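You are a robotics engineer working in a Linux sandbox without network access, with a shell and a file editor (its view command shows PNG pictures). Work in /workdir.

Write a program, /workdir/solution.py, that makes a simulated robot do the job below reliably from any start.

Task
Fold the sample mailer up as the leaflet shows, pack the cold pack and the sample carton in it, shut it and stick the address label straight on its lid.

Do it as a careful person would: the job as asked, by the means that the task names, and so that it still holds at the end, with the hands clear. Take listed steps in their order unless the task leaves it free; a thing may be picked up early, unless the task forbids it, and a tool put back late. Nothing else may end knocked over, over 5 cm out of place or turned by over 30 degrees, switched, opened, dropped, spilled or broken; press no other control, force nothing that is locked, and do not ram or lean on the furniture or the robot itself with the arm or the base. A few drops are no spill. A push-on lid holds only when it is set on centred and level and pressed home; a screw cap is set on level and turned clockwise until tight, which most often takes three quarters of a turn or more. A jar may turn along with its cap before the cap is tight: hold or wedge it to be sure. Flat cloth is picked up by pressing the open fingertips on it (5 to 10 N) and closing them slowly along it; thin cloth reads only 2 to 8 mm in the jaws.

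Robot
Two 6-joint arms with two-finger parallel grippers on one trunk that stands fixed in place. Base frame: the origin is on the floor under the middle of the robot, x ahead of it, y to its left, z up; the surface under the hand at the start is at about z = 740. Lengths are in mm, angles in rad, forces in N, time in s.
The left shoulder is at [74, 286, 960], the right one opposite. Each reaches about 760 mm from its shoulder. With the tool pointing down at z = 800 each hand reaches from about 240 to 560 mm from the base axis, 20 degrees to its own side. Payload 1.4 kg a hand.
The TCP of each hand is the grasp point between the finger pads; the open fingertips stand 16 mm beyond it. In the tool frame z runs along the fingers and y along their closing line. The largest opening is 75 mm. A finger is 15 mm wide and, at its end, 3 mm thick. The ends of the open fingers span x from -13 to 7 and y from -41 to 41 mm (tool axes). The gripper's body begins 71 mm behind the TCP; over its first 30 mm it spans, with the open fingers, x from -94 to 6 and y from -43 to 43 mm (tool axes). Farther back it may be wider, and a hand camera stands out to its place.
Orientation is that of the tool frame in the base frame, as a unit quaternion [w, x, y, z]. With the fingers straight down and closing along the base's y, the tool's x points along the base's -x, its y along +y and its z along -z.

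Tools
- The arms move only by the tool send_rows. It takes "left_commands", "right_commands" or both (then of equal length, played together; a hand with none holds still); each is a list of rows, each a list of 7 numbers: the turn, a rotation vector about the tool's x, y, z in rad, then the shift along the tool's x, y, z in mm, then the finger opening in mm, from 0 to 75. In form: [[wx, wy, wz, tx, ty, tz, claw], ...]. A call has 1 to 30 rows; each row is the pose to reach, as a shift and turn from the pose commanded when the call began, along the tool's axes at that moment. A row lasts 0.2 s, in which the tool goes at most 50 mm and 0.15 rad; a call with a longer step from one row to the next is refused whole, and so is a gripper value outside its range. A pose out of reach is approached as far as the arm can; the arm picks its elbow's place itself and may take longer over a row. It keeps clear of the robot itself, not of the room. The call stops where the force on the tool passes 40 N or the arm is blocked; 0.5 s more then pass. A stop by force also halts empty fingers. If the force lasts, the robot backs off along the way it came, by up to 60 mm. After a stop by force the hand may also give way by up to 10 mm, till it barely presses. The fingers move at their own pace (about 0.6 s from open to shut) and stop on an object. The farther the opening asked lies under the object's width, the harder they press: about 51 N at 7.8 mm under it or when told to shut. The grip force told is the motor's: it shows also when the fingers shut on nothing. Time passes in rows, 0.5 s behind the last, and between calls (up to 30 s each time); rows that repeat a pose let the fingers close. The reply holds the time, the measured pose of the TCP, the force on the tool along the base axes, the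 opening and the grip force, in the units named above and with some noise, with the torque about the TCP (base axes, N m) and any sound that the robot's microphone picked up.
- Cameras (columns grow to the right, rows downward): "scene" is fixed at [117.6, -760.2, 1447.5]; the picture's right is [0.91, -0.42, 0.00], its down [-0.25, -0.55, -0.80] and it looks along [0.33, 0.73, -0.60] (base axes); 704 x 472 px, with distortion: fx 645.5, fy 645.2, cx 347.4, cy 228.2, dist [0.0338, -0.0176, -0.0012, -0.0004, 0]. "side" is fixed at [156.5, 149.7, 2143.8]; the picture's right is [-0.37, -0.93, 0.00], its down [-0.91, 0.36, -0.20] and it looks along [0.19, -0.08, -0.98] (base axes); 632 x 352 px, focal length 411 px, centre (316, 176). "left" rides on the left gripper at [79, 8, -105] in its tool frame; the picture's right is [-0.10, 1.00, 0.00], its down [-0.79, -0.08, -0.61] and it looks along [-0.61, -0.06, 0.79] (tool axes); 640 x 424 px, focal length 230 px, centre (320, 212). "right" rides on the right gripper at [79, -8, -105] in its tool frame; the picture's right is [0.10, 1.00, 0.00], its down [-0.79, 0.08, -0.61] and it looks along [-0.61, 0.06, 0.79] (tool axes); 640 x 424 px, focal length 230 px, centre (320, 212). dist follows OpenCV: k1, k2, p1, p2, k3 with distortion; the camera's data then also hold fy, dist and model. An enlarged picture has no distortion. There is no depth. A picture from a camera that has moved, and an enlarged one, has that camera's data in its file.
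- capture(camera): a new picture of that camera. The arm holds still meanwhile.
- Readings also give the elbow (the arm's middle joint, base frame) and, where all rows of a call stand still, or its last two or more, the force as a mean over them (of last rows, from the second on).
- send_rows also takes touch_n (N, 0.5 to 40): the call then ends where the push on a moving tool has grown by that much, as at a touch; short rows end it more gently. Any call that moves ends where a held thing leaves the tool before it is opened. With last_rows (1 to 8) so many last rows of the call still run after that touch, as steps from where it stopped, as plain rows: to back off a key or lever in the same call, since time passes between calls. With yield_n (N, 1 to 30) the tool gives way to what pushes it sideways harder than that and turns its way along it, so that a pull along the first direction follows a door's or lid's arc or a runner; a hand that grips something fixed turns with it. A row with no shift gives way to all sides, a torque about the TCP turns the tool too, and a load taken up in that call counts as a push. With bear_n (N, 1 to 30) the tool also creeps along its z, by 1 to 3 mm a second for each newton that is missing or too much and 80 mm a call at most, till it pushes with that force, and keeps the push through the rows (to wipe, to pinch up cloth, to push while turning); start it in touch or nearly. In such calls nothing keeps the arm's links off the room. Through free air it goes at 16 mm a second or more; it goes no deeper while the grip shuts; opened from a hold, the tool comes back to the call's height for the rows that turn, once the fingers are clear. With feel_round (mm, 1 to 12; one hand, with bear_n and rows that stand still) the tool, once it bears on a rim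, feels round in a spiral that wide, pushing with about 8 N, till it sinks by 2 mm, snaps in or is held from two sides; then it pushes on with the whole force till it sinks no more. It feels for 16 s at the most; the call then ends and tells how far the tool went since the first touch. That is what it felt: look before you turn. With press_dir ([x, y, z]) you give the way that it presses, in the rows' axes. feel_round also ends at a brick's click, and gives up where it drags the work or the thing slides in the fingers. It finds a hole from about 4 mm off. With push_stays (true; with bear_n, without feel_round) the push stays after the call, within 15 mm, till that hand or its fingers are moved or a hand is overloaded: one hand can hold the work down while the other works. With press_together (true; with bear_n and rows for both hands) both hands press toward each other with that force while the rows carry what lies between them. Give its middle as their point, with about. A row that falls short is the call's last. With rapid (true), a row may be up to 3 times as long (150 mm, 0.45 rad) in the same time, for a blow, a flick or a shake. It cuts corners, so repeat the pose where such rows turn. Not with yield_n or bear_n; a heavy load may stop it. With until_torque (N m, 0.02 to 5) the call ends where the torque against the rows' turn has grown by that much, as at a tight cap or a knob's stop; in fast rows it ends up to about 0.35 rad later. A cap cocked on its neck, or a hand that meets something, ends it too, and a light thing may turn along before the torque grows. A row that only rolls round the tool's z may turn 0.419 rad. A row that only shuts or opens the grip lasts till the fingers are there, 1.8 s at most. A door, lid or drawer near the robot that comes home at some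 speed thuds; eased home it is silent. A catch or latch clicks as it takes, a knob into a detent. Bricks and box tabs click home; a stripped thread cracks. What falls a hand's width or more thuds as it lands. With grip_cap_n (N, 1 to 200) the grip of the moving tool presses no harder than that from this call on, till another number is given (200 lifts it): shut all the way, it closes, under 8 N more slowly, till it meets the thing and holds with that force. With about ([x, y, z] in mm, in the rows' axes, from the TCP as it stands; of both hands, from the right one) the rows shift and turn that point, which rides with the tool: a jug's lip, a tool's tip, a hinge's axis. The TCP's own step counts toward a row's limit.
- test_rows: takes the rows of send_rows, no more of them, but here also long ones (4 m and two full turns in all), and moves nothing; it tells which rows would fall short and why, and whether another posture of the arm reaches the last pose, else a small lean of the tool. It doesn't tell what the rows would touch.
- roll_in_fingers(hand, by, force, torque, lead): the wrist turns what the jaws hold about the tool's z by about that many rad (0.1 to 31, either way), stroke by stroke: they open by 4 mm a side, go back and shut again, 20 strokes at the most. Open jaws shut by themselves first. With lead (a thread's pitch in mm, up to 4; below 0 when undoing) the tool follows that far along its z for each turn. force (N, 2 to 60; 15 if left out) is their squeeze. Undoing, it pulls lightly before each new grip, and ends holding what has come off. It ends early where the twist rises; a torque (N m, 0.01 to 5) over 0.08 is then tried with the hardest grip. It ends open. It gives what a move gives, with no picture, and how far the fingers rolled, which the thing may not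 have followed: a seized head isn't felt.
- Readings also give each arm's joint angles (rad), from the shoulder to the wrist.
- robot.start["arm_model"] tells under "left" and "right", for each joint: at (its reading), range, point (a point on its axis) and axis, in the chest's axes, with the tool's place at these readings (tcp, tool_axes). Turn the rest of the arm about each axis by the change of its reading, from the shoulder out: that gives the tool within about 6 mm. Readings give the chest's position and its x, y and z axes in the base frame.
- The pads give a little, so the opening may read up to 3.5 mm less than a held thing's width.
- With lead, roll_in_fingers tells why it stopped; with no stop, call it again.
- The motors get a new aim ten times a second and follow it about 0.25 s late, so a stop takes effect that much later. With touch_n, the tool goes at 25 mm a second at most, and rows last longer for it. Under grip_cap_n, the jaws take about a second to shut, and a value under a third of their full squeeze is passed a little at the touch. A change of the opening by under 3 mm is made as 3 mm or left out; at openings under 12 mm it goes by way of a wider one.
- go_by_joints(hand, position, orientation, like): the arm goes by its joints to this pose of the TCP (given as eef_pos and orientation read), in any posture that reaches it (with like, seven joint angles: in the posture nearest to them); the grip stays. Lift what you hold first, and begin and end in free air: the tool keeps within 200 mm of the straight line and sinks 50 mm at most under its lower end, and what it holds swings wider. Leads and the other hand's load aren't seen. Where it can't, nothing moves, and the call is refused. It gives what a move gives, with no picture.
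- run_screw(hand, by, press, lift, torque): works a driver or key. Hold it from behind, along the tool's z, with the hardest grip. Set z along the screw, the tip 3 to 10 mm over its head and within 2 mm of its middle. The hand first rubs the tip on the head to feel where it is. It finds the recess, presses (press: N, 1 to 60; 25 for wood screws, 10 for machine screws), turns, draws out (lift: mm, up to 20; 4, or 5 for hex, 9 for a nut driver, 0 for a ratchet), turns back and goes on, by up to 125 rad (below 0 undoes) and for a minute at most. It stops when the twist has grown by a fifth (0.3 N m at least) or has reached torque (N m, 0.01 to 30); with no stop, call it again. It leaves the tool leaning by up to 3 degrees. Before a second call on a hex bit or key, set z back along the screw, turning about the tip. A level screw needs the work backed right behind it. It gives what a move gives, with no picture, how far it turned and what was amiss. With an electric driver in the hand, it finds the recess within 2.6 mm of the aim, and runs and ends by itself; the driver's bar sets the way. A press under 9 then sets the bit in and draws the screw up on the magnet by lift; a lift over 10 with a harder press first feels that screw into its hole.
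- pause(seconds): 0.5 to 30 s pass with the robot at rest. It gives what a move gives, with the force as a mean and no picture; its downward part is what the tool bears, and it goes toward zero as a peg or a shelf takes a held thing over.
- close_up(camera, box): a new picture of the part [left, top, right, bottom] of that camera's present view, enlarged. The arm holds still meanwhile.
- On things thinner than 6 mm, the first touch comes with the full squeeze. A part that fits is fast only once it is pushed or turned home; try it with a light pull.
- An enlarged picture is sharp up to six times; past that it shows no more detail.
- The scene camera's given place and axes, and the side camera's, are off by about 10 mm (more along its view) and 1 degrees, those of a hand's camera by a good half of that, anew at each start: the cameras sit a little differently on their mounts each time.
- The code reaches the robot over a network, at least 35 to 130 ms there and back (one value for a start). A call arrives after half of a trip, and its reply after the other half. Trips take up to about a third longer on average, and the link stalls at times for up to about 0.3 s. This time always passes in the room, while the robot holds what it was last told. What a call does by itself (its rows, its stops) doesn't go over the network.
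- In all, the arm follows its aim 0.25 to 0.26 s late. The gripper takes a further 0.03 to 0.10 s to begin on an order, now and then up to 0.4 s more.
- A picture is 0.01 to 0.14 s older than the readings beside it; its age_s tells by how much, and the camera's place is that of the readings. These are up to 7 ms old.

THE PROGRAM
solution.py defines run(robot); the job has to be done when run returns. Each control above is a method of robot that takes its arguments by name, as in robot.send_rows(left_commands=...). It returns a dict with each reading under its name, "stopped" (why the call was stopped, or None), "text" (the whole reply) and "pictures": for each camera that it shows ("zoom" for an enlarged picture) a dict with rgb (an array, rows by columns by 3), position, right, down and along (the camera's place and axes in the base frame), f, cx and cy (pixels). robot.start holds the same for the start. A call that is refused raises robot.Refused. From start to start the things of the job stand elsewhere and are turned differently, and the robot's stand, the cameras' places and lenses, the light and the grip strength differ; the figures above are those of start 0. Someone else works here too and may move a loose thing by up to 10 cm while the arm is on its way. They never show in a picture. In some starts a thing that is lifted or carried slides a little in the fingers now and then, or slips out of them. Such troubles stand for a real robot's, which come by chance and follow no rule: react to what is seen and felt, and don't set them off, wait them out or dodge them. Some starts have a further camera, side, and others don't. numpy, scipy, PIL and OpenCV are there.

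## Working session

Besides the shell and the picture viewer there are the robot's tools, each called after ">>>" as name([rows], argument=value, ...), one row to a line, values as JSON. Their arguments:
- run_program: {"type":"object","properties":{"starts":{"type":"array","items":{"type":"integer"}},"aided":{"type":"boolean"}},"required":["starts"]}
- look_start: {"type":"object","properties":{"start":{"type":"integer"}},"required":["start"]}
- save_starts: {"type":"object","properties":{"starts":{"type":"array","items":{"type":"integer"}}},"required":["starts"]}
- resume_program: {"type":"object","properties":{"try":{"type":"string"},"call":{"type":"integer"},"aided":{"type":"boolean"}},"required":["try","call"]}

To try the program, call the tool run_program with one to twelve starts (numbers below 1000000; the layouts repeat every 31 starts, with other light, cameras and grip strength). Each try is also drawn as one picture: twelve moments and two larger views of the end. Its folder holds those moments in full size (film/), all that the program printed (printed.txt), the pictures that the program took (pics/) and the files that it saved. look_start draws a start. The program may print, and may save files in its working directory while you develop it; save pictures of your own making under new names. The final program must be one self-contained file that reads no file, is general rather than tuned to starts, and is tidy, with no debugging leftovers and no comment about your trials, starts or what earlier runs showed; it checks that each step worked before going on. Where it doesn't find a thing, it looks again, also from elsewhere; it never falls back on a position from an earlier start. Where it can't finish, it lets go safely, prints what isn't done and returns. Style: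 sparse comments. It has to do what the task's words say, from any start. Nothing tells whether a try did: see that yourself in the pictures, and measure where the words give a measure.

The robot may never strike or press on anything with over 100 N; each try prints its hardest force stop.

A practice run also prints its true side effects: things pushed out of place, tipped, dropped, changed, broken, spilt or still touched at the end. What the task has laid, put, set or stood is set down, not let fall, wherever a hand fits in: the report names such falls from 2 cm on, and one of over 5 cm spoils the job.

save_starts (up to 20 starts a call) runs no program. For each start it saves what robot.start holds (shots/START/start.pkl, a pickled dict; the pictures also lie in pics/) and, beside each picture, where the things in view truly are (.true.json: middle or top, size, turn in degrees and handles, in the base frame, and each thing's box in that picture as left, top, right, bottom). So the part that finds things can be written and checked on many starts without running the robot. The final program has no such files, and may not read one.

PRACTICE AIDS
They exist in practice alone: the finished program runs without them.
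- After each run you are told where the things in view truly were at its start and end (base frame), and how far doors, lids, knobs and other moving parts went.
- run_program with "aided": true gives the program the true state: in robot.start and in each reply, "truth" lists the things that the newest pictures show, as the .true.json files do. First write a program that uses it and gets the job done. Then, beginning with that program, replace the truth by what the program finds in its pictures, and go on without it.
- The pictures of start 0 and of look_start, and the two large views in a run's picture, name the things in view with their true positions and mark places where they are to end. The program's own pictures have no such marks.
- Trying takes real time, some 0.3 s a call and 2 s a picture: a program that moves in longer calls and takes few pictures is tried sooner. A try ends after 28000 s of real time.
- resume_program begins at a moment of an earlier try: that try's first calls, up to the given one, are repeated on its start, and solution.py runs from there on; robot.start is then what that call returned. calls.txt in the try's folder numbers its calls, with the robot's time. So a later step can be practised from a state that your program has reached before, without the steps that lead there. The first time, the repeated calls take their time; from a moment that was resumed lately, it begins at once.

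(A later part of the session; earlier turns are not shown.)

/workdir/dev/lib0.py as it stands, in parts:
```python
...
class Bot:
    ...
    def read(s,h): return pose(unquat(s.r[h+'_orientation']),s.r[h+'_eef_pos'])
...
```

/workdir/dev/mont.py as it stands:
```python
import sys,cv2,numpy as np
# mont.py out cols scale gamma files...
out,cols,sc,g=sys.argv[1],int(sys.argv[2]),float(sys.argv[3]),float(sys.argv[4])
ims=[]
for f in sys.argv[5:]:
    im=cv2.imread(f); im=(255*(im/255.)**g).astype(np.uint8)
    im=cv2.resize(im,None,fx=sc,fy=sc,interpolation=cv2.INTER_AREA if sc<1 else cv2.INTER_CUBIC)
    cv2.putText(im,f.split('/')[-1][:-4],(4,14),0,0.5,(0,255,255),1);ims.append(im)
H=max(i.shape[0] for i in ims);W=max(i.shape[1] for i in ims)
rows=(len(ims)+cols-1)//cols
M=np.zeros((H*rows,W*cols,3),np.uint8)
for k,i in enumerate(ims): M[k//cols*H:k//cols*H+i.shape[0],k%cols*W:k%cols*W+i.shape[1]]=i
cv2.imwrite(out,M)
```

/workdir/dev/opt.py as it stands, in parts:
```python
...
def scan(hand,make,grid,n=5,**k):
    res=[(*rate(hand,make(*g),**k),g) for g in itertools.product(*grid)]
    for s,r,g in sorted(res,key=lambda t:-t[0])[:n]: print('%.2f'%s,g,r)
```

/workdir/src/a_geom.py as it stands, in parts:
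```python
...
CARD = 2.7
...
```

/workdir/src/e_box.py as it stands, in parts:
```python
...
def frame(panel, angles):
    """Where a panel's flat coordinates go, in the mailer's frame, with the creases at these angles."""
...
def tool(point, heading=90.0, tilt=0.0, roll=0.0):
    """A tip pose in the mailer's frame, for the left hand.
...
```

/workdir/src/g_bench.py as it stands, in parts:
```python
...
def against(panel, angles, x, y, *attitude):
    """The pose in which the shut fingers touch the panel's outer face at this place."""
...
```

>>> resume_program(try="028_start16", call=69, aided=true)

```text
start 16: the program ran to its end; ended at 201 s after 33 calls; force stops 0; side effects: none; picture: runs/029_start16/film.png
truly, at the start (base frame, mm): sample mailer middle [441.0, 112.0, 741.0], turned -89.0 degrees; cold pack middle [543.0, 429.0, 749.0], turned 109.0 degrees; sample mailer inside top [445.0, 112.0, 743.0], turned -89.0 degrees; sample carton middle [361.0, 412.0, 749.0], turned 177.0 degrees; address label middle [485.0, -301.0, 816.0], turned -54.0 degrees; sample mailer right front ear middle [355.0, -1.0, 741.0], turned to -0.0 degrees (shut 90.0, open 0.0); sample mailer left front ear middle [349.0, 221.0, 741.0], turned to -0.0 degrees (shut 90.0, open 0.0); sample mailer left inner wall middle [437.0, 301.0, 741.0], turned to 0.0 degrees (shut 90.0, open 0.0); sample mailer left wall top middle [437.0, 267.0, 741.0], turned to 0.0 degrees (shut 90.0, open 0.0); sample mailer left outer wall middle [438.0, 232.0, 741.0], turned to -0.0 degrees (shut 90.0, open 0.0); sample mailer front wall middle [351.0, 110.0, 741.0], turned to 0.0 degrees (shut 90.0, open 0.0); sample mailer right wall top middle [445.0, -43.0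, 741.0], turned to 0.0 degrees (shut 90.0, open 0.0); sample mailer right outer wall middle [444.0, -8.0, 741.0], turned to -0.0 degrees (shut 90.0, open 0.0); sample mailer right inner wall middle [446.0, -77.0, 741.0], turned to 0.0 degrees (shut 90.0, open 0.0); sample mailer left back ear middle [528.0, 225.0, 741.0], turned to 0.0 degrees (shut 90.0, open 0.0); sample mailer right back ear middle [533.0, 3.0, 741.0], turned to 0.0 degrees (shut 90.0, open 0.0)
truly, at the end (base frame, mm): sample mailer middle [393.0, 14.0, 741.0], turned -89.0 degrees; cold pack middle [543.0, 429.0, 749.0], turned 109.0 degrees; sample mailer inside top [397.0, 14.0, 743.0], turned -89.0 degrees; sample carton middle [361.0, 412.0, 749.0], turned 177.0 degrees; address label middle [485.0, -301.0, 816.0], turned -54.0 degrees; sample mailer left lid wing middle [459.0, 116.0, 862.0], turned to 0.2 degrees (shut 90.0, open 0.0); sample mailer right inner wall middle [396.0, -175.0, 742.0], turned to 0.0 degrees (shut 90.0, open 0.0); sample mailer right lid wing middle [464.0, -85.0, 862.0], turned to -1.3 degrees (shut 90.0, open 0.0); sample mailer right wall top middle [396.0, -140.0, 742.0], turned to 0.3 degrees (shut 90.0, open 0.0); sample mailer left back ear middle [456.0, 127.0, 771.0], turned to -8.1 degrees (shut 90.0, open 0.0); sample mailer right outer wall middle [395.0, -106.0, 742.0], turned to 0.0 degrees (shut 90.0, open 0.0); sample mailer left inner wall middle [389.0, 203.0, 742.0], turned to 0.3 degrees (shut 90.0, open 0.0); sample mailer right back ear middle [462.0, -95.0, 771.0], turned to -11.8 degrees (shut 90.0, open 0.0); sample mailer left wall top middle [390.0, 169.0, 742.0], turned to 1.0 degrees (shut 90.0, open 0.0); sample mailer right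 front ear middle [306.0, -98.0, 742.0], turned to 1.2 degrees (shut 90.0, open 0.0); sample mailer left outer wall middle [391.0, 134.0, 742.0], turned to 0.0 degrees (shut 90.0, open 0.0)
truly, parts that move: sample mailer right front ear turns from 90 (shut) to 0 (open) degrees: -0 at the start, -0 to 1.4 on the way, 1.2 at the end; sample mailer left front ear turns from 90 (shut) to 0 (open) degrees: -0 at the start, -0 to -0 on the way, 0 at the end; sample mailer left inner wall turns from 90 (shut) to 0 (open) degrees: 0 at the start, 0 to 0.3 on the way, 0.3 at the end; sample mailer left wall top turns from 90 (shut) to 0 (open) degrees: 0 at the start, 0 to 1.5 on the way, 1 at the end; sample mailer left outer wall turns from 90 (shut) to 0 (open) degrees: -0 at the start, -2 to 0.1 on the way, 0 at the end; sample mailer front wall turns from 90 (shut) to 0 (open) degrees: 0 at the start, 0 to 0.3 on the way, 0.3 at the end; sample mailer right wall top turns from 90 (shut) to 0 (open) degrees: 0 at the start, 0 to 0.3 on the way, 0.3 at the end; sample mailer right outer wall turns from 90 (shut) to 0 (open) degrees: -0 at the start, -0 to 0.5 on the way, 0 at the end
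  BW=22 LBE=19 LID=-0 LW=2 RW=? left goal [-60. 128.   8.] is [-69.8 139.8  16. ] F [-4.8  3.8 -1.6] gap 0.0
  at [-55. 128.  20.] lag [ 13. -10.   3.] F [0.  0.  2.7] BW=28 LBE=24 LID=-0 LW=1 RW=?
  at [-55. 114.  44.] lag [12. -3. 11.] F [ 2.  -1.4  4.1] BW=46 LBE=32 LID=-0 LW=0 RW=?
  at [-55.  84.  61.] lag [ 6. 12. -7.] F [ 2.  -3.   6.7] BW=104 LBE=16 LID=-1 LW=-2 RW=?
  at [-55.  54.  61.] lag [ -1.  13. -16.] F [ 2.  -2.5  7.3] BW=135 LBE=-1 LID=-1 LW=-1 RW=-2
  at [-55.  35.  56.] lag [-1.  3. -8.] F [ 1.4 -1.   6.7] BW=136 LBE=-2 LID=-1 LW=-1 RW=-4
  at [-55.  26.  51.] lag [0. 4. 1.] F [ 0.9 -1.3  6.5] BW=137 LBE=-4 LID=-2 LW=-1 RW=-6
132 ([399.0, 19.0, 741.0], -93.0, 0) FW=0 BW=137 RFE=1 LBE=-4 RBE=-4 LO=0 LT=1 RO=0 LID=-2 LW=-1 RW=-6
   right goal [-52.  -32.    2.7] is [-54.4 -33.6  -1.8] F [-2.9 -5.1 22.7] gap 0.0
CK 132 88 91s
gone ([386.0, 17.0, 741.0], -88.0, 0) FW=0 BW=137 LFE=0 LBE=-4 LO=0 LT=1 LI=0 RI=0 LID=-0 LW=-1 RW=-1
  at [-55.  17.  41.] lag [ 0. -8. -6.] F [ 0.7 -1.1  7.6] BW=140 LBE=-6 LID=-0 LW=-1 RW=-1
  at [-55.  10.  30.] lag [-1. -7.  5.] F [ 1.  -1.2  7.8] BW=143 LBE=-13 LID=-0 LW=-1 RW=-1
  at [-55.   4.  17.] lag [-1. -4. 17.] F [ 1.6 -1.3  9.5] BW=147 LBE=-22 LID=-0 LW=-1 RW=-1
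  at [-55.   4.  17.] lag [-1. -5. 14.] F [ 2.  -2.3 12.2] BW=149 LBE=-27 LID=-0 LW=-1 RW=-1
168 ([381.0, 17.0, 741.0], -87.0, 0) FW=0 BW=149 LFE=0 LBE=-28 LO=0 LT=1 LI=0 RI=0 LID=-0 LW=-1 RW=-1
free ([393.0, 14.0, 741.0], -89.0, 0) RFE=1 LBE=-8 RBE=-12 LO=0 LT=1 LI=0 RO=0 RT=0 RI=0 LW=0 RW=-1
BW=? LBE=-8 LID=? LW=0 RW=-1
CK bw 102 119s
```

```bash
cd /workdir && python3 dev/mont.py tmp/a.png 2 0.85 0.7 runs/029_start16/v0*.jpg
```

```text
(no output)
```

View /workdir/tmp/a.png

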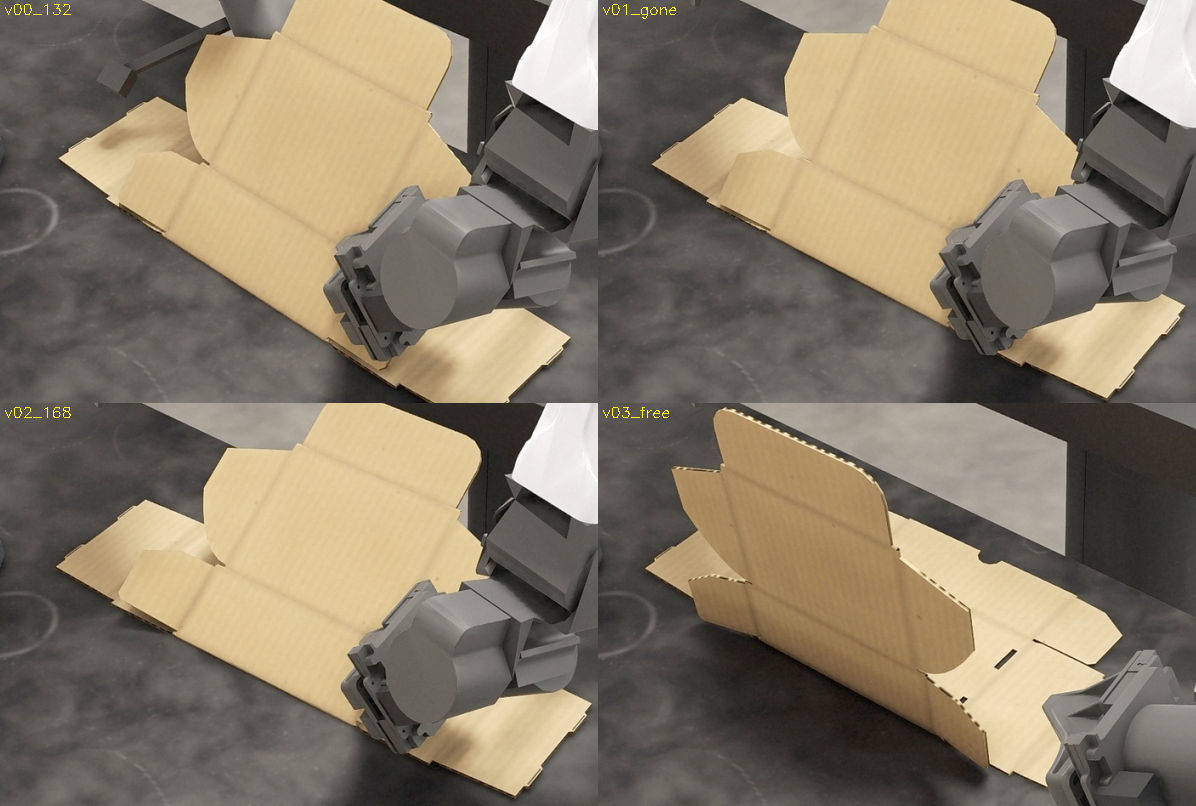

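```bash
cd /workdir && cat > tmp/o.py <<'EOF'
exec(open('/workdir/dev/opt.py').read())
O=[against('front',{'front':k},-30,-107,90,t,-90) for k,t in((60,6),(100,16),(140,28))]
for x,y in((-20,15),(-35,20)):
  print(x,y);scan('left',lambda h,t,r:tool((x,y,CARD),h,t,r),(range(-10,50,10),(30,36,42,50),(-90,-60,-30,0,30,60,90)),4,force=(0,0,-18),states=[{'back':88,'front':k} for k in(0,45,90,115,140)],others=O)
print('lever front')
for k in(0,42):
  scan('right',lambda psi,r:frame('left front ear',{'left front ear':30,'front':k})@tool((-99,-92,CARD/2),psi,90,r),((-20,-10,0,10),(90,-90)),8,states=[{'back':88}],gap=20)
EOF
time python3 tmp/o.py
```

```text
-20 15
0.11 (0, 42, -30) {'joint': 0.37, 'beam': 97.0, 'hands': 9.0, 'table': 22.0, 'panel': 2.0, 'which': 'front'}
0.11 (10, 30, -30) {'joint': 0.63, 'beam': 99.0, 'hands': 6.0, 'table': 51.0, 'panel': 6.0, 'which': 'front'}
0.10 (0, 30, -30) {'joint': 0.42, 'beam': 100.0, 'hands': 6.0, 'table': 51.0, 'panel': 2.0, 'which': 'lid'}
0.10 (0, 30, 90) {'joint': 1.03, 'beam': 112.0, 'hands': 7.0, 'table': 52.0, 'panel': 2.0, 'which': 'lid'}
-35 20
0.21 (0, 42, 0) {'joint': 0.83, 'beam': 143.0, 'hands': 13.0, 'table': 20.0, 'panel': 4.0, 'which': 'lid'}
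0.19 (0, 36, 0) {'joint': 0.85, 'beam': 146.0, 'hands': 12.0, 'table': 35.0, 'panel': 4.0, 'which': 'lid'}
0.17 (10, 36, -30) {'joint': 0.57, 'beam': 99.0, 'hands': 10.0, 'table': 37.0, 'panel': 3.0, 'which': 'left front ear'}
0.14 (10, 50, -30) {'joint': 0.55, 'beam': 95.0, 'hands': 13.0, 'table': 2.0, 'panel': 3.0, 'which': 'left front ear'}
lever front
0.88 (0, 90) {'joint': 0.51, 'beam': 28.0, 'hands': 999.0, 'table': 10.0, 'panel': 66.0, 'which': 'right wing'}
0.25 (-10, 90) {'joint': 0.48, 'beam': 48.0, 'hands': 999.0, 'table': 1.0, 'panel': 47.0, 'which': 'right back ear'}
0.23 (10, 90) {'joint': 0.43, 'beam': 6.0, 'hands': 999.0, 'table': 9.0, 'panel': 84.0, 'which': 'right wing'}
-0.46 (-20, 90) {'joint': 0.45, 'beam': 71.0, 'hands': 999.0, 'table': -8.0, 'panel': 30.0, 'which': 'right back ear'}
-9.00 (-20, -90) {}
-9.00 (-10, -90) {}
-9.00 (0, -90) {}
-9.00 (10, -90) {}
-1.01 (10, 90) {'joint': 0.48, 'beam': 72.0, 'hands': 999.0, 'table': -16.0, 'panel': 29.0, 'which': 'right back ear'}
-2.20 (0, 90) {'joint': 0.35, 'beam': 90.0, 'hands': 999.0, 'table': -33.0, 'panel': 14.0, 'which': 'right back ear'}
-3.32 (-10, 90) {'joint': 0.14, 'beam': 111.0, 'hands': 999.0, 'table': -49.0, 'panel': 6.0, 'which': 'right back ear'}
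-9.00 (-20, 90) {}
-9.00 (-20, -90) {}
-9.00 (-10, -90) {}
-9.00 (0, -90) {}
-9.00 (10, -90) {}
real	0m10.066s
user	0m10.099s
sys	0m0.080s
```

```bash
cd /workdir; ls; wc -l src/*.py dev/*.py; cat src/a_geom.py src/b_arm.py
```

```text
dev
pics
runs
shots
solution.py
src
start0
tmp
   184 src/a_geom.py
   180 src/b_arm.py
   168 src/c_vis.py
    93 src/d_cal.py
    71 src/e_box.py
   147 src/f_room.py
    75 src/g_bench.py
    14 dev/beam.py
    35 dev/bot0.py
     8 dev/build.py
    30 dev/calfit.py
    40 dev/calfit2.py
    18 dev/chk.py
    46 dev/dry.py
    37 dev/e1.py
    13 dev/e10.py
    20 dev/e11.py
    14 dev/e12.py
    13 dev/e13.py
    17 dev/e14.py
    22 dev/e15.py
    15 dev/e16.py
    14 dev/e17.py
    19 dev/e18.py
    37 dev/e19.py
    21 dev/e2.py
    22 dev/e20.py
    26 dev/e3.py
    19 dev/e4.py
    30 dev/e5.py
    20 dev/e6.py
    18 dev/e7.py
    19 dev/e8.py
    41 dev/e9.py
    19 dev/fr.py
    67 dev/harness.py
    40 dev/kin.py
    16 dev/kin0.py
    26 dev/lay.py
   124 dev/lib0.py
    13 dev/mont.py
    46 dev/opt.py
    36 dev/outline.py
    15 dev/rect.py
    10 dev/t_find.py
    26 dev/t_push.py
    12 dev/tri.py
    49 dev/vis0.py
  2045 total
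"""Folds the sample mailer, packs it, shuts it and sticks the address label on its lid."""
import cv2
import numpy as np
from scipy.optimize import least_squares
from scipy.spatial.transform import Rotation

HANDS = ("left", "right")
SIDE = {"left": 1, "right": -1}
TABLE = 740.0
CARD = 2.7


class Trouble(Exception):
    """A step that could not be done."""


# ---------------------------------------------------------------- geometry

def vec(*v):
    return np.array(v, float)


def unit(v):
    return np.asarray(v, float) / np.linalg.norm(v)


def rot(v):
    return cv2.Rodrigues(np.asarray(v, float))[0]


def rotvec(R):
    return Rotation.from_matrix(R).as_rotvec()


def rx(deg):
    return rot([np.radians(deg), 0, 0])


def ry(deg):
    return rot([0, np.radians(deg), 0])


def rz(deg):
    return rot([0, 0, np.radians(deg)])


def pose(R=np.eye(3), p=(0, 0, 0)):
    T = np.eye(4)
    T[:3, :3], T[:3, 3] = R, p
    return T


def shift(*p):
    return pose(p=p)


def twist(v):
    return pose(rot(v[:3]), v[3:6])


def inv(T):
    return pose(T[:3, :3].T, -T[:3, :3].T @ T[:3, 3])


def tf(T, X):
    return np.asarray(X, float) @ T[:3, :3].T + T[:3, 3]


def flat(x, y, yaw, z=TABLE):
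    return pose(rz(yaw), (x, y, z))


def yaw_of(T):
    return np.degrees(np.arctan2(T[1, 0], T[0, 0]))


def wrap(deg, period=360):
    return (deg + period / 2) % period - period / 2


def between(A, B, s):
    return pose(A[:3, :3] @ rot(s * rotvec(A[:3, :3].T @ B[:3, :3])), A[:3, 3] + s * (B[:3, 3] - A[:3, 3]))


def apart(A, B):
    return np.linalg.norm(B[:3, 3] - A[:3, 3]), np.linalg.norm(rotvec(A[:3, :3].T @ B[:3, :3]))


def line(A, B, step, turn=0.11):
    d, a = apart(A, B)
    n = max(1, int(np.ceil(max(d / step, a / turn))))
    return [between(A, B, (i + 1) / n) for i in range(n)]


# ---------------------------------------------------------------- arm kinematics
# Poses are those of the tip frame: tool axes, origin between the ends of the fingers.

LOW = vec(-2.583, -1.536, 0.035, -1.536, 0.035, -2.059)
HIGH = vec(3.019, 2.059, 3.054, 1.536, 3.107, 2.059)
Q0 = vec(0, 0, np.pi / 2, np.pi / 2, np.pi / 2, 0)
JOINTS = np.array([[0, 0, 0], [20, 0, 0], [20, 0, 264], [265, 0, 324], [265, 0, 250], [265, 0, 214.7]], float)
MASSES = ((1, 1.47, (20, 0, 132)), (2, 0.98, (140, 0, 318)), (3, 0.47, (295, 0, 272)),
          (4, 0.40, (265, 0, 245)), (5, 0.65, (265, 0, 170)))
DOWN = np.diag([-1.0, 1.0, -1.0])
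TIP = shift(0, 0, 16)
STIFFNESS = vec(80, 80, 80, 10, 10, 10)


def shoulder(hand):
    return vec(60, 300 * SIDE[hand], 960)


def links(hand, q):
    """The links' displacements from the reference posture, and the joints' points and axes."""
    s = SIDE[hand]
    axes = np.array([[0, 0, -s], [0, 1, 0], [0, 1, 0], [0, 1, 0], [s, 0, 0], [0, 0, s]], float)
    T, frames, points, dirs = pose(p=shoulder(hand)), [], [], []
    for P, axis, angle in zip(JOINTS, axes, q - Q0):
        points.append(tf(T, P))
        dirs.append(T[:3, :3] @ axis)
        R = rot(axis * angle)
        T = T @ pose(R, P - R @ P)
        frames.append(T)
    return frames, np.array(points), np.array(dirs)


def forward(hand, q):
    return links(hand, q)[0][-1] @ pose(DOWN, (221, 0, 67.7))


def inverse(hand, T):
    s, R = SIDE[hand], T[:3, :3]
    W = T[:3, 3] - 44 * R[:, 0] - 182.3 * R[:, 2] - shoulder(hand)
    azimuth = np.arctan2(W[1], W[0])
    L = rot([0, 0, -azimuth]) @ R @ DOWN
    pitch, lean, roll = np.arctan2(L[0, 2], L[2, 2]), -np.arcsin(np.clip(L[1, 2], -1, 1)), np.arctan2(L[1, 0], L[1, 1])
    r, z = np.hypot(W[0], W[1]) - 20 + 74 * np.sin(pitch), W[2] + 74 * np.cos(pitch)
    upper, lower = 264, np.hypot(245, 60)
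    cosine = (r * r + z * z - upper ** 2 - lower ** 2) / (2 * upper * lower)
    if abs(cosine) > 1:
        return None
    bend = np.arccos(cosine)
    q2 = np.arctan2(r, z) - np.arctan2(lower * np.sin(bend), upper + lower * np.cos(bend))
    q3 = bend - np.arctan2(245, 60)
    return vec(-s * azimuth, q2, q3, pitch - q2 - q3, s * lean, s * roll) + Q0


def margin(hand, T):
    """How far, in rad, the joints stay from their ends (and the elbow from straight) at this pose."""
    q = inverse(hand, T)
    return -1.0 if q is None else min((q - LOW).min(), (HIGH - q).min(), q[2] - 0.45)


def swing(hand, A, B):
    """The poses from A to B with all joints turning evenly."""
    a, b = inverse(hand, A), inverse(hand, B)
    if a is None or b is None:
        raise Trouble(f"the {hand} hand does not reach {B[:3, 3].round()}")
    n = int(max(abs(b - a).max() / 0.11, apart(A, B)[0] / 40)) + 1
    return [forward(hand, a + (b - a) * (i + 1) / n) for i in range(n)]


def gravity(hand, q):
    frames, points, dirs = links(hand, q)
    torque = np.zeros(6)
    for k, mass, centre in MASSES:
        arm = tf(frames[k], centre) - points[:k + 1]
        torque[:k + 1] += 9.81e-3 * mass * (arm[:, 0] * dirs[:k + 1, 1] - arm[:, 1] * dirs[:k + 1, 0])
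    return torque


def jacobian(hand, q):
    """Metres of tip travel per rad, one row a joint."""
    frames, points, dirs = links(hand, q)
    return np.cross(dirs, tf(frames[-1], (221, 0, 67.7)) - points) / 1000


def camera_mount(hand):
    s = SIDE[hand]
    z = unit([-0.6103, -0.0593 * s, 0.79])
    x = vec(-0.0973 * s, 0.9953, 0)
    x = unit(x - z * (x @ z))
    return pose(np.stack([x, np.cross(z, x), z], 1) @ rx(0.08), (79.1, 7.6 * s, -121.1))


# ---------------------------------------------------------------- motion

FLEX = np.radians([0, 0.05, 0.1, 0.38, 0.6, 0])
LASH = np.radians([0.175, 0.11, 0.03, 0.095, 0.125, 0.12])


class Arm:
    """One arm: its calibration, and commands that lead the joints by their friction."""

    def __init__(self, hand):
        self.hand = hand
        self.offsets = np.zeros(6)
        self.base = np.eye(4)
        self.mount = camera_mount(hand)
        self.friction = np.ones(6)
        self.bias = vec(0, -4, 2, 0, 0, 0) / 1000
        self.sense = np.zeros(6)
        self.claw = 75.0
        self.q = self.aim = self.command = self.goal = None
        self.force = np.zeros(3)
        self.gap = 75.0

    def band(self, q):
        return self.friction * vec(7, 3 + 2.2 * abs(gravity(self.hand, q)[1]), 13, 15, 14.5, 15.5) / 1000

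    def error(self, q, sense):
        return self.offsets + FLEX * gravity(self.hand, q) - LASH * sense

    def true(self, q=None):
        q = self.q if q is None else q
        return self.base @ forward(self.hand, q + self.error(q, self.sense))

    def solve(self, T):
        q = inverse(self.hand, inv(self.base) @ T)
        if q is None:
            raise Trouble(f"the {self.hand} hand does not reach {T[:3, 3].round()}")
        return q - self.error(q, 0)

    def lead(self, T, force):
        """The joint command that brings the tip to T and makes it push with the force."""
        q = self.solve(T)
        step = q + LASH * self.sense - self.aim
        self.sense = np.where(step * self.sense < -0.0015, -self.sense, np.where(self.sense == 0, np.sign(step), self.sense))
        q = q + LASH * self.sense
        self.aim = np.where((q - self.aim) * self.sense > 0, q, self.aim)
        self.goal, self.force = T, force
        push = jacobian(self.hand, q) @ force / STIFFNESS
        return np.clip(q + self.band(q) * self.sense + self.bias + push, LOW + 0.005, HIGH - 0.005)

    def shortfall(self):
        """The force that would still be needed to bring the tip to its goal."""
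        J = jacobian(self.hand, self.q)
        give = 1000 * J.T @ (J / STIFFNESS[:, None])
        return np.linalg.solve(give + 1.5 * np.eye(3), (self.goal - self.true())[:3, 3])

    def learn(self, travel):
        """Refines the friction of the joints that have just run freely."""
        lag = self.command - self.q
        wrong = lag - self.band(self.q) * self.sense - self.bias
        ran = (travel * self.sense > 0.02) & (abs(wrong) < 0.02)
        self.friction += np.where(ran, 0.15 * wrong * self.sense * self.friction / self.band(self.q), 0)
        self.bias += np.where(ran, 0.15 * wrong, 0)


class Rig:
    """Both arms and the cameras."""

    def __init__(self, robot):
        self.robot = robot
        self.arms = {hand: Arm(hand) for hand in HANDS}
        self.take(robot.start)
        for hand, arm in self.arms.items():
            arm.aim = arm.command = arm.q
            arm.goal = arm.true()

    def take(self, reply):
        self.reply = reply
        for hand, arm in self.arms.items():
            arm.q = np.delete(reply[hand + "_joint angles"], 2)
            arm.gap = reply[hand + "_finger_gap"]

    def tip(self, hand):
        return self.arms[hand].true()

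    def jump(self, hand, T):
        """Goes by the joints; this also tells the commanded pose anew."""
        arm = self.arms[hand]
        q = arm.solve(T)
        tcp = forward(hand, q) @ inv(TIP)
        self.take(self.robot.go_by_joints(
            hand=hand, position=tcp[:3, 3].tolist(), like=np.insert(q, 2, 0).tolist(),
            orientation=np.roll(Rotation.from_matrix(tcp[:3, :3]).as_quat(), 1).tolist()))
        arm.command, arm.aim, arm.goal, arm.force = q, arm.q, T, np.zeros(3)
        arm.sense = np.sign(q - arm.q)

    def send(self, commands, **options):
        """Plays joint commands, each with an opening, as rows of both hands together."""
        count = max(len(c) for c in commands.values())
        last = {hand: (self.arms[hand].command, self.arms[hand].claw) for hand in commands}
        steps = []
        for i in range(count):
            now = {hand: c[min(i, len(c) - 1)] for hand, c in commands.items()}
            spans = [apart(forward(h, last[h][0]) @ inv(TIP), forward(h, now[h][0]) @ inv(TIP)) for h in now]
            n = int(max(max(d / 46, a / 0.138) for d, a in spans)) + 1
            for k in range(1, n + 1):
                steps.append({h: (last[h][0] + (now[h][0] - last[h][0]) * k / n, now[h][1]) for h in now})
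            last = now
        for i in range(0, len(steps), 30):
            chunk, rows = steps[i:i + 30], {}
            for hand in commands:
                origin = TIP @ inv(forward(hand, self.arms[hand].command))
                moves = [(origin @ forward(hand, s[hand][0]) @ inv(TIP), s[hand][1]) for s in chunk]
                rows[hand + "_commands"] = [[*rotvec(D[:3, :3]).tolist(), *D[:3, 3].tolist(), float(c)] for D, c in moves]
            self.take(self.robot.send_rows(**rows, **options))
            for hand in commands:
                self.arms[hand].command, self.arms[hand].claw = chunk[-1][hand]
            if self.reply["stopped"]:
                print("stopped:", self.reply["stopped"])
                for hand in commands:
                    arm = self.arms[hand]
                    arm.command, arm.aim, arm.goal = arm.q, arm.q, arm.true()
                return False
        return True

    def follow(self, free=False, brace=None, **paths):
        """Moves each named hand through its legs, given as made by to(); the hand named as brace pushes back."""
        options = paths.pop("options", {})
        commands, travel, pushes = {}, {}, []
        for hand, legs in paths.items():
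            arm, rows, claw = self.arms[hand], [], self.arms[hand].claw
            arm.aim = arm.q if free else arm.aim
            for T, step, force, opening, hold in legs:
                T = arm.goal if T is None else T
                claw = claw if opening is None else opening
                begin = arm.force
                poses = line(arm.goal, T, step, min(0.11, 0.02 + 0.006 * step)) if step else swing(hand, arm.goal, T)
                poses = poses if len(poses) > 1 or np.linalg.norm(force - begin) < 4 else poses * 2
                for i, P in enumerate(poses):
                    rows.append((arm.lead(P, begin + (force - begin) * (i + 1) / len(poses)), claw))
                    pushes.append(arm.force)
                rows += rows[-1:] * hold
                pushes += pushes[-1:] * hold
            commands[hand] = rows
            travel[hand] = rows[-1][0] - rows[max(0, len(rows) - 4)][0]
        if brace:
            arm = self.arms[brace]
            commands[brace] = [(arm.lead(arm.goal, vec(*(-0.55 * push[:2]), arm.force[2])), arm.claw) for push in pushes]
        done = self.send(commands, **options)
        if done and free:
            for hand in paths:
                self.arms[hand].learn(travel[hand])
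        return done

    def settle(self, *hands, within=1.0, tries=3):
        """Takes out what is left of the error in free air."""
        for _ in range(tries):
            commands = {}
            for hand in hands:
                arm = self.arms[hand]
                if np.linalg.norm(arm.true()[:3, 3] - arm.goal[:3, 3]) < within:
                    continue
                left = arm.solve(arm.goal) + LASH * arm.sense - arm.q
                turn = (left * arm.sense < 0) & (abs(left) > 0.002)
                arm.sense = np.where(turn, -arm.sense, arm.sense)
                arm.aim = arm.solve(arm.goal) + LASH * arm.sense
                turned = arm.aim + 0.9 * arm.band(arm.q) * arm.sense + arm.bias
                commands[hand] = [(np.where(turn, turned, arm.command + np.clip(left, -0.02, 0.02)), arm.claw)] * 2
            if not commands or not self.send(commands):
                break

    def look(self, camera, box=None):
        reply = self.robot.close_up(camera=camera, box=box) if box else self.robot.capture(camera=camera)
        return View(reply["pictures"]["zoom" if box else camera], camera, self.arms.get(camera))


def to(T=None, step=30, force=(0, 0, 0), claw=None, hold=0):
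    """A leg of a path: its end, mm a row (0: by the joints), the push at its end, the opening, rows of rest."""
    return T, step, vec(*force), claw, hold
```

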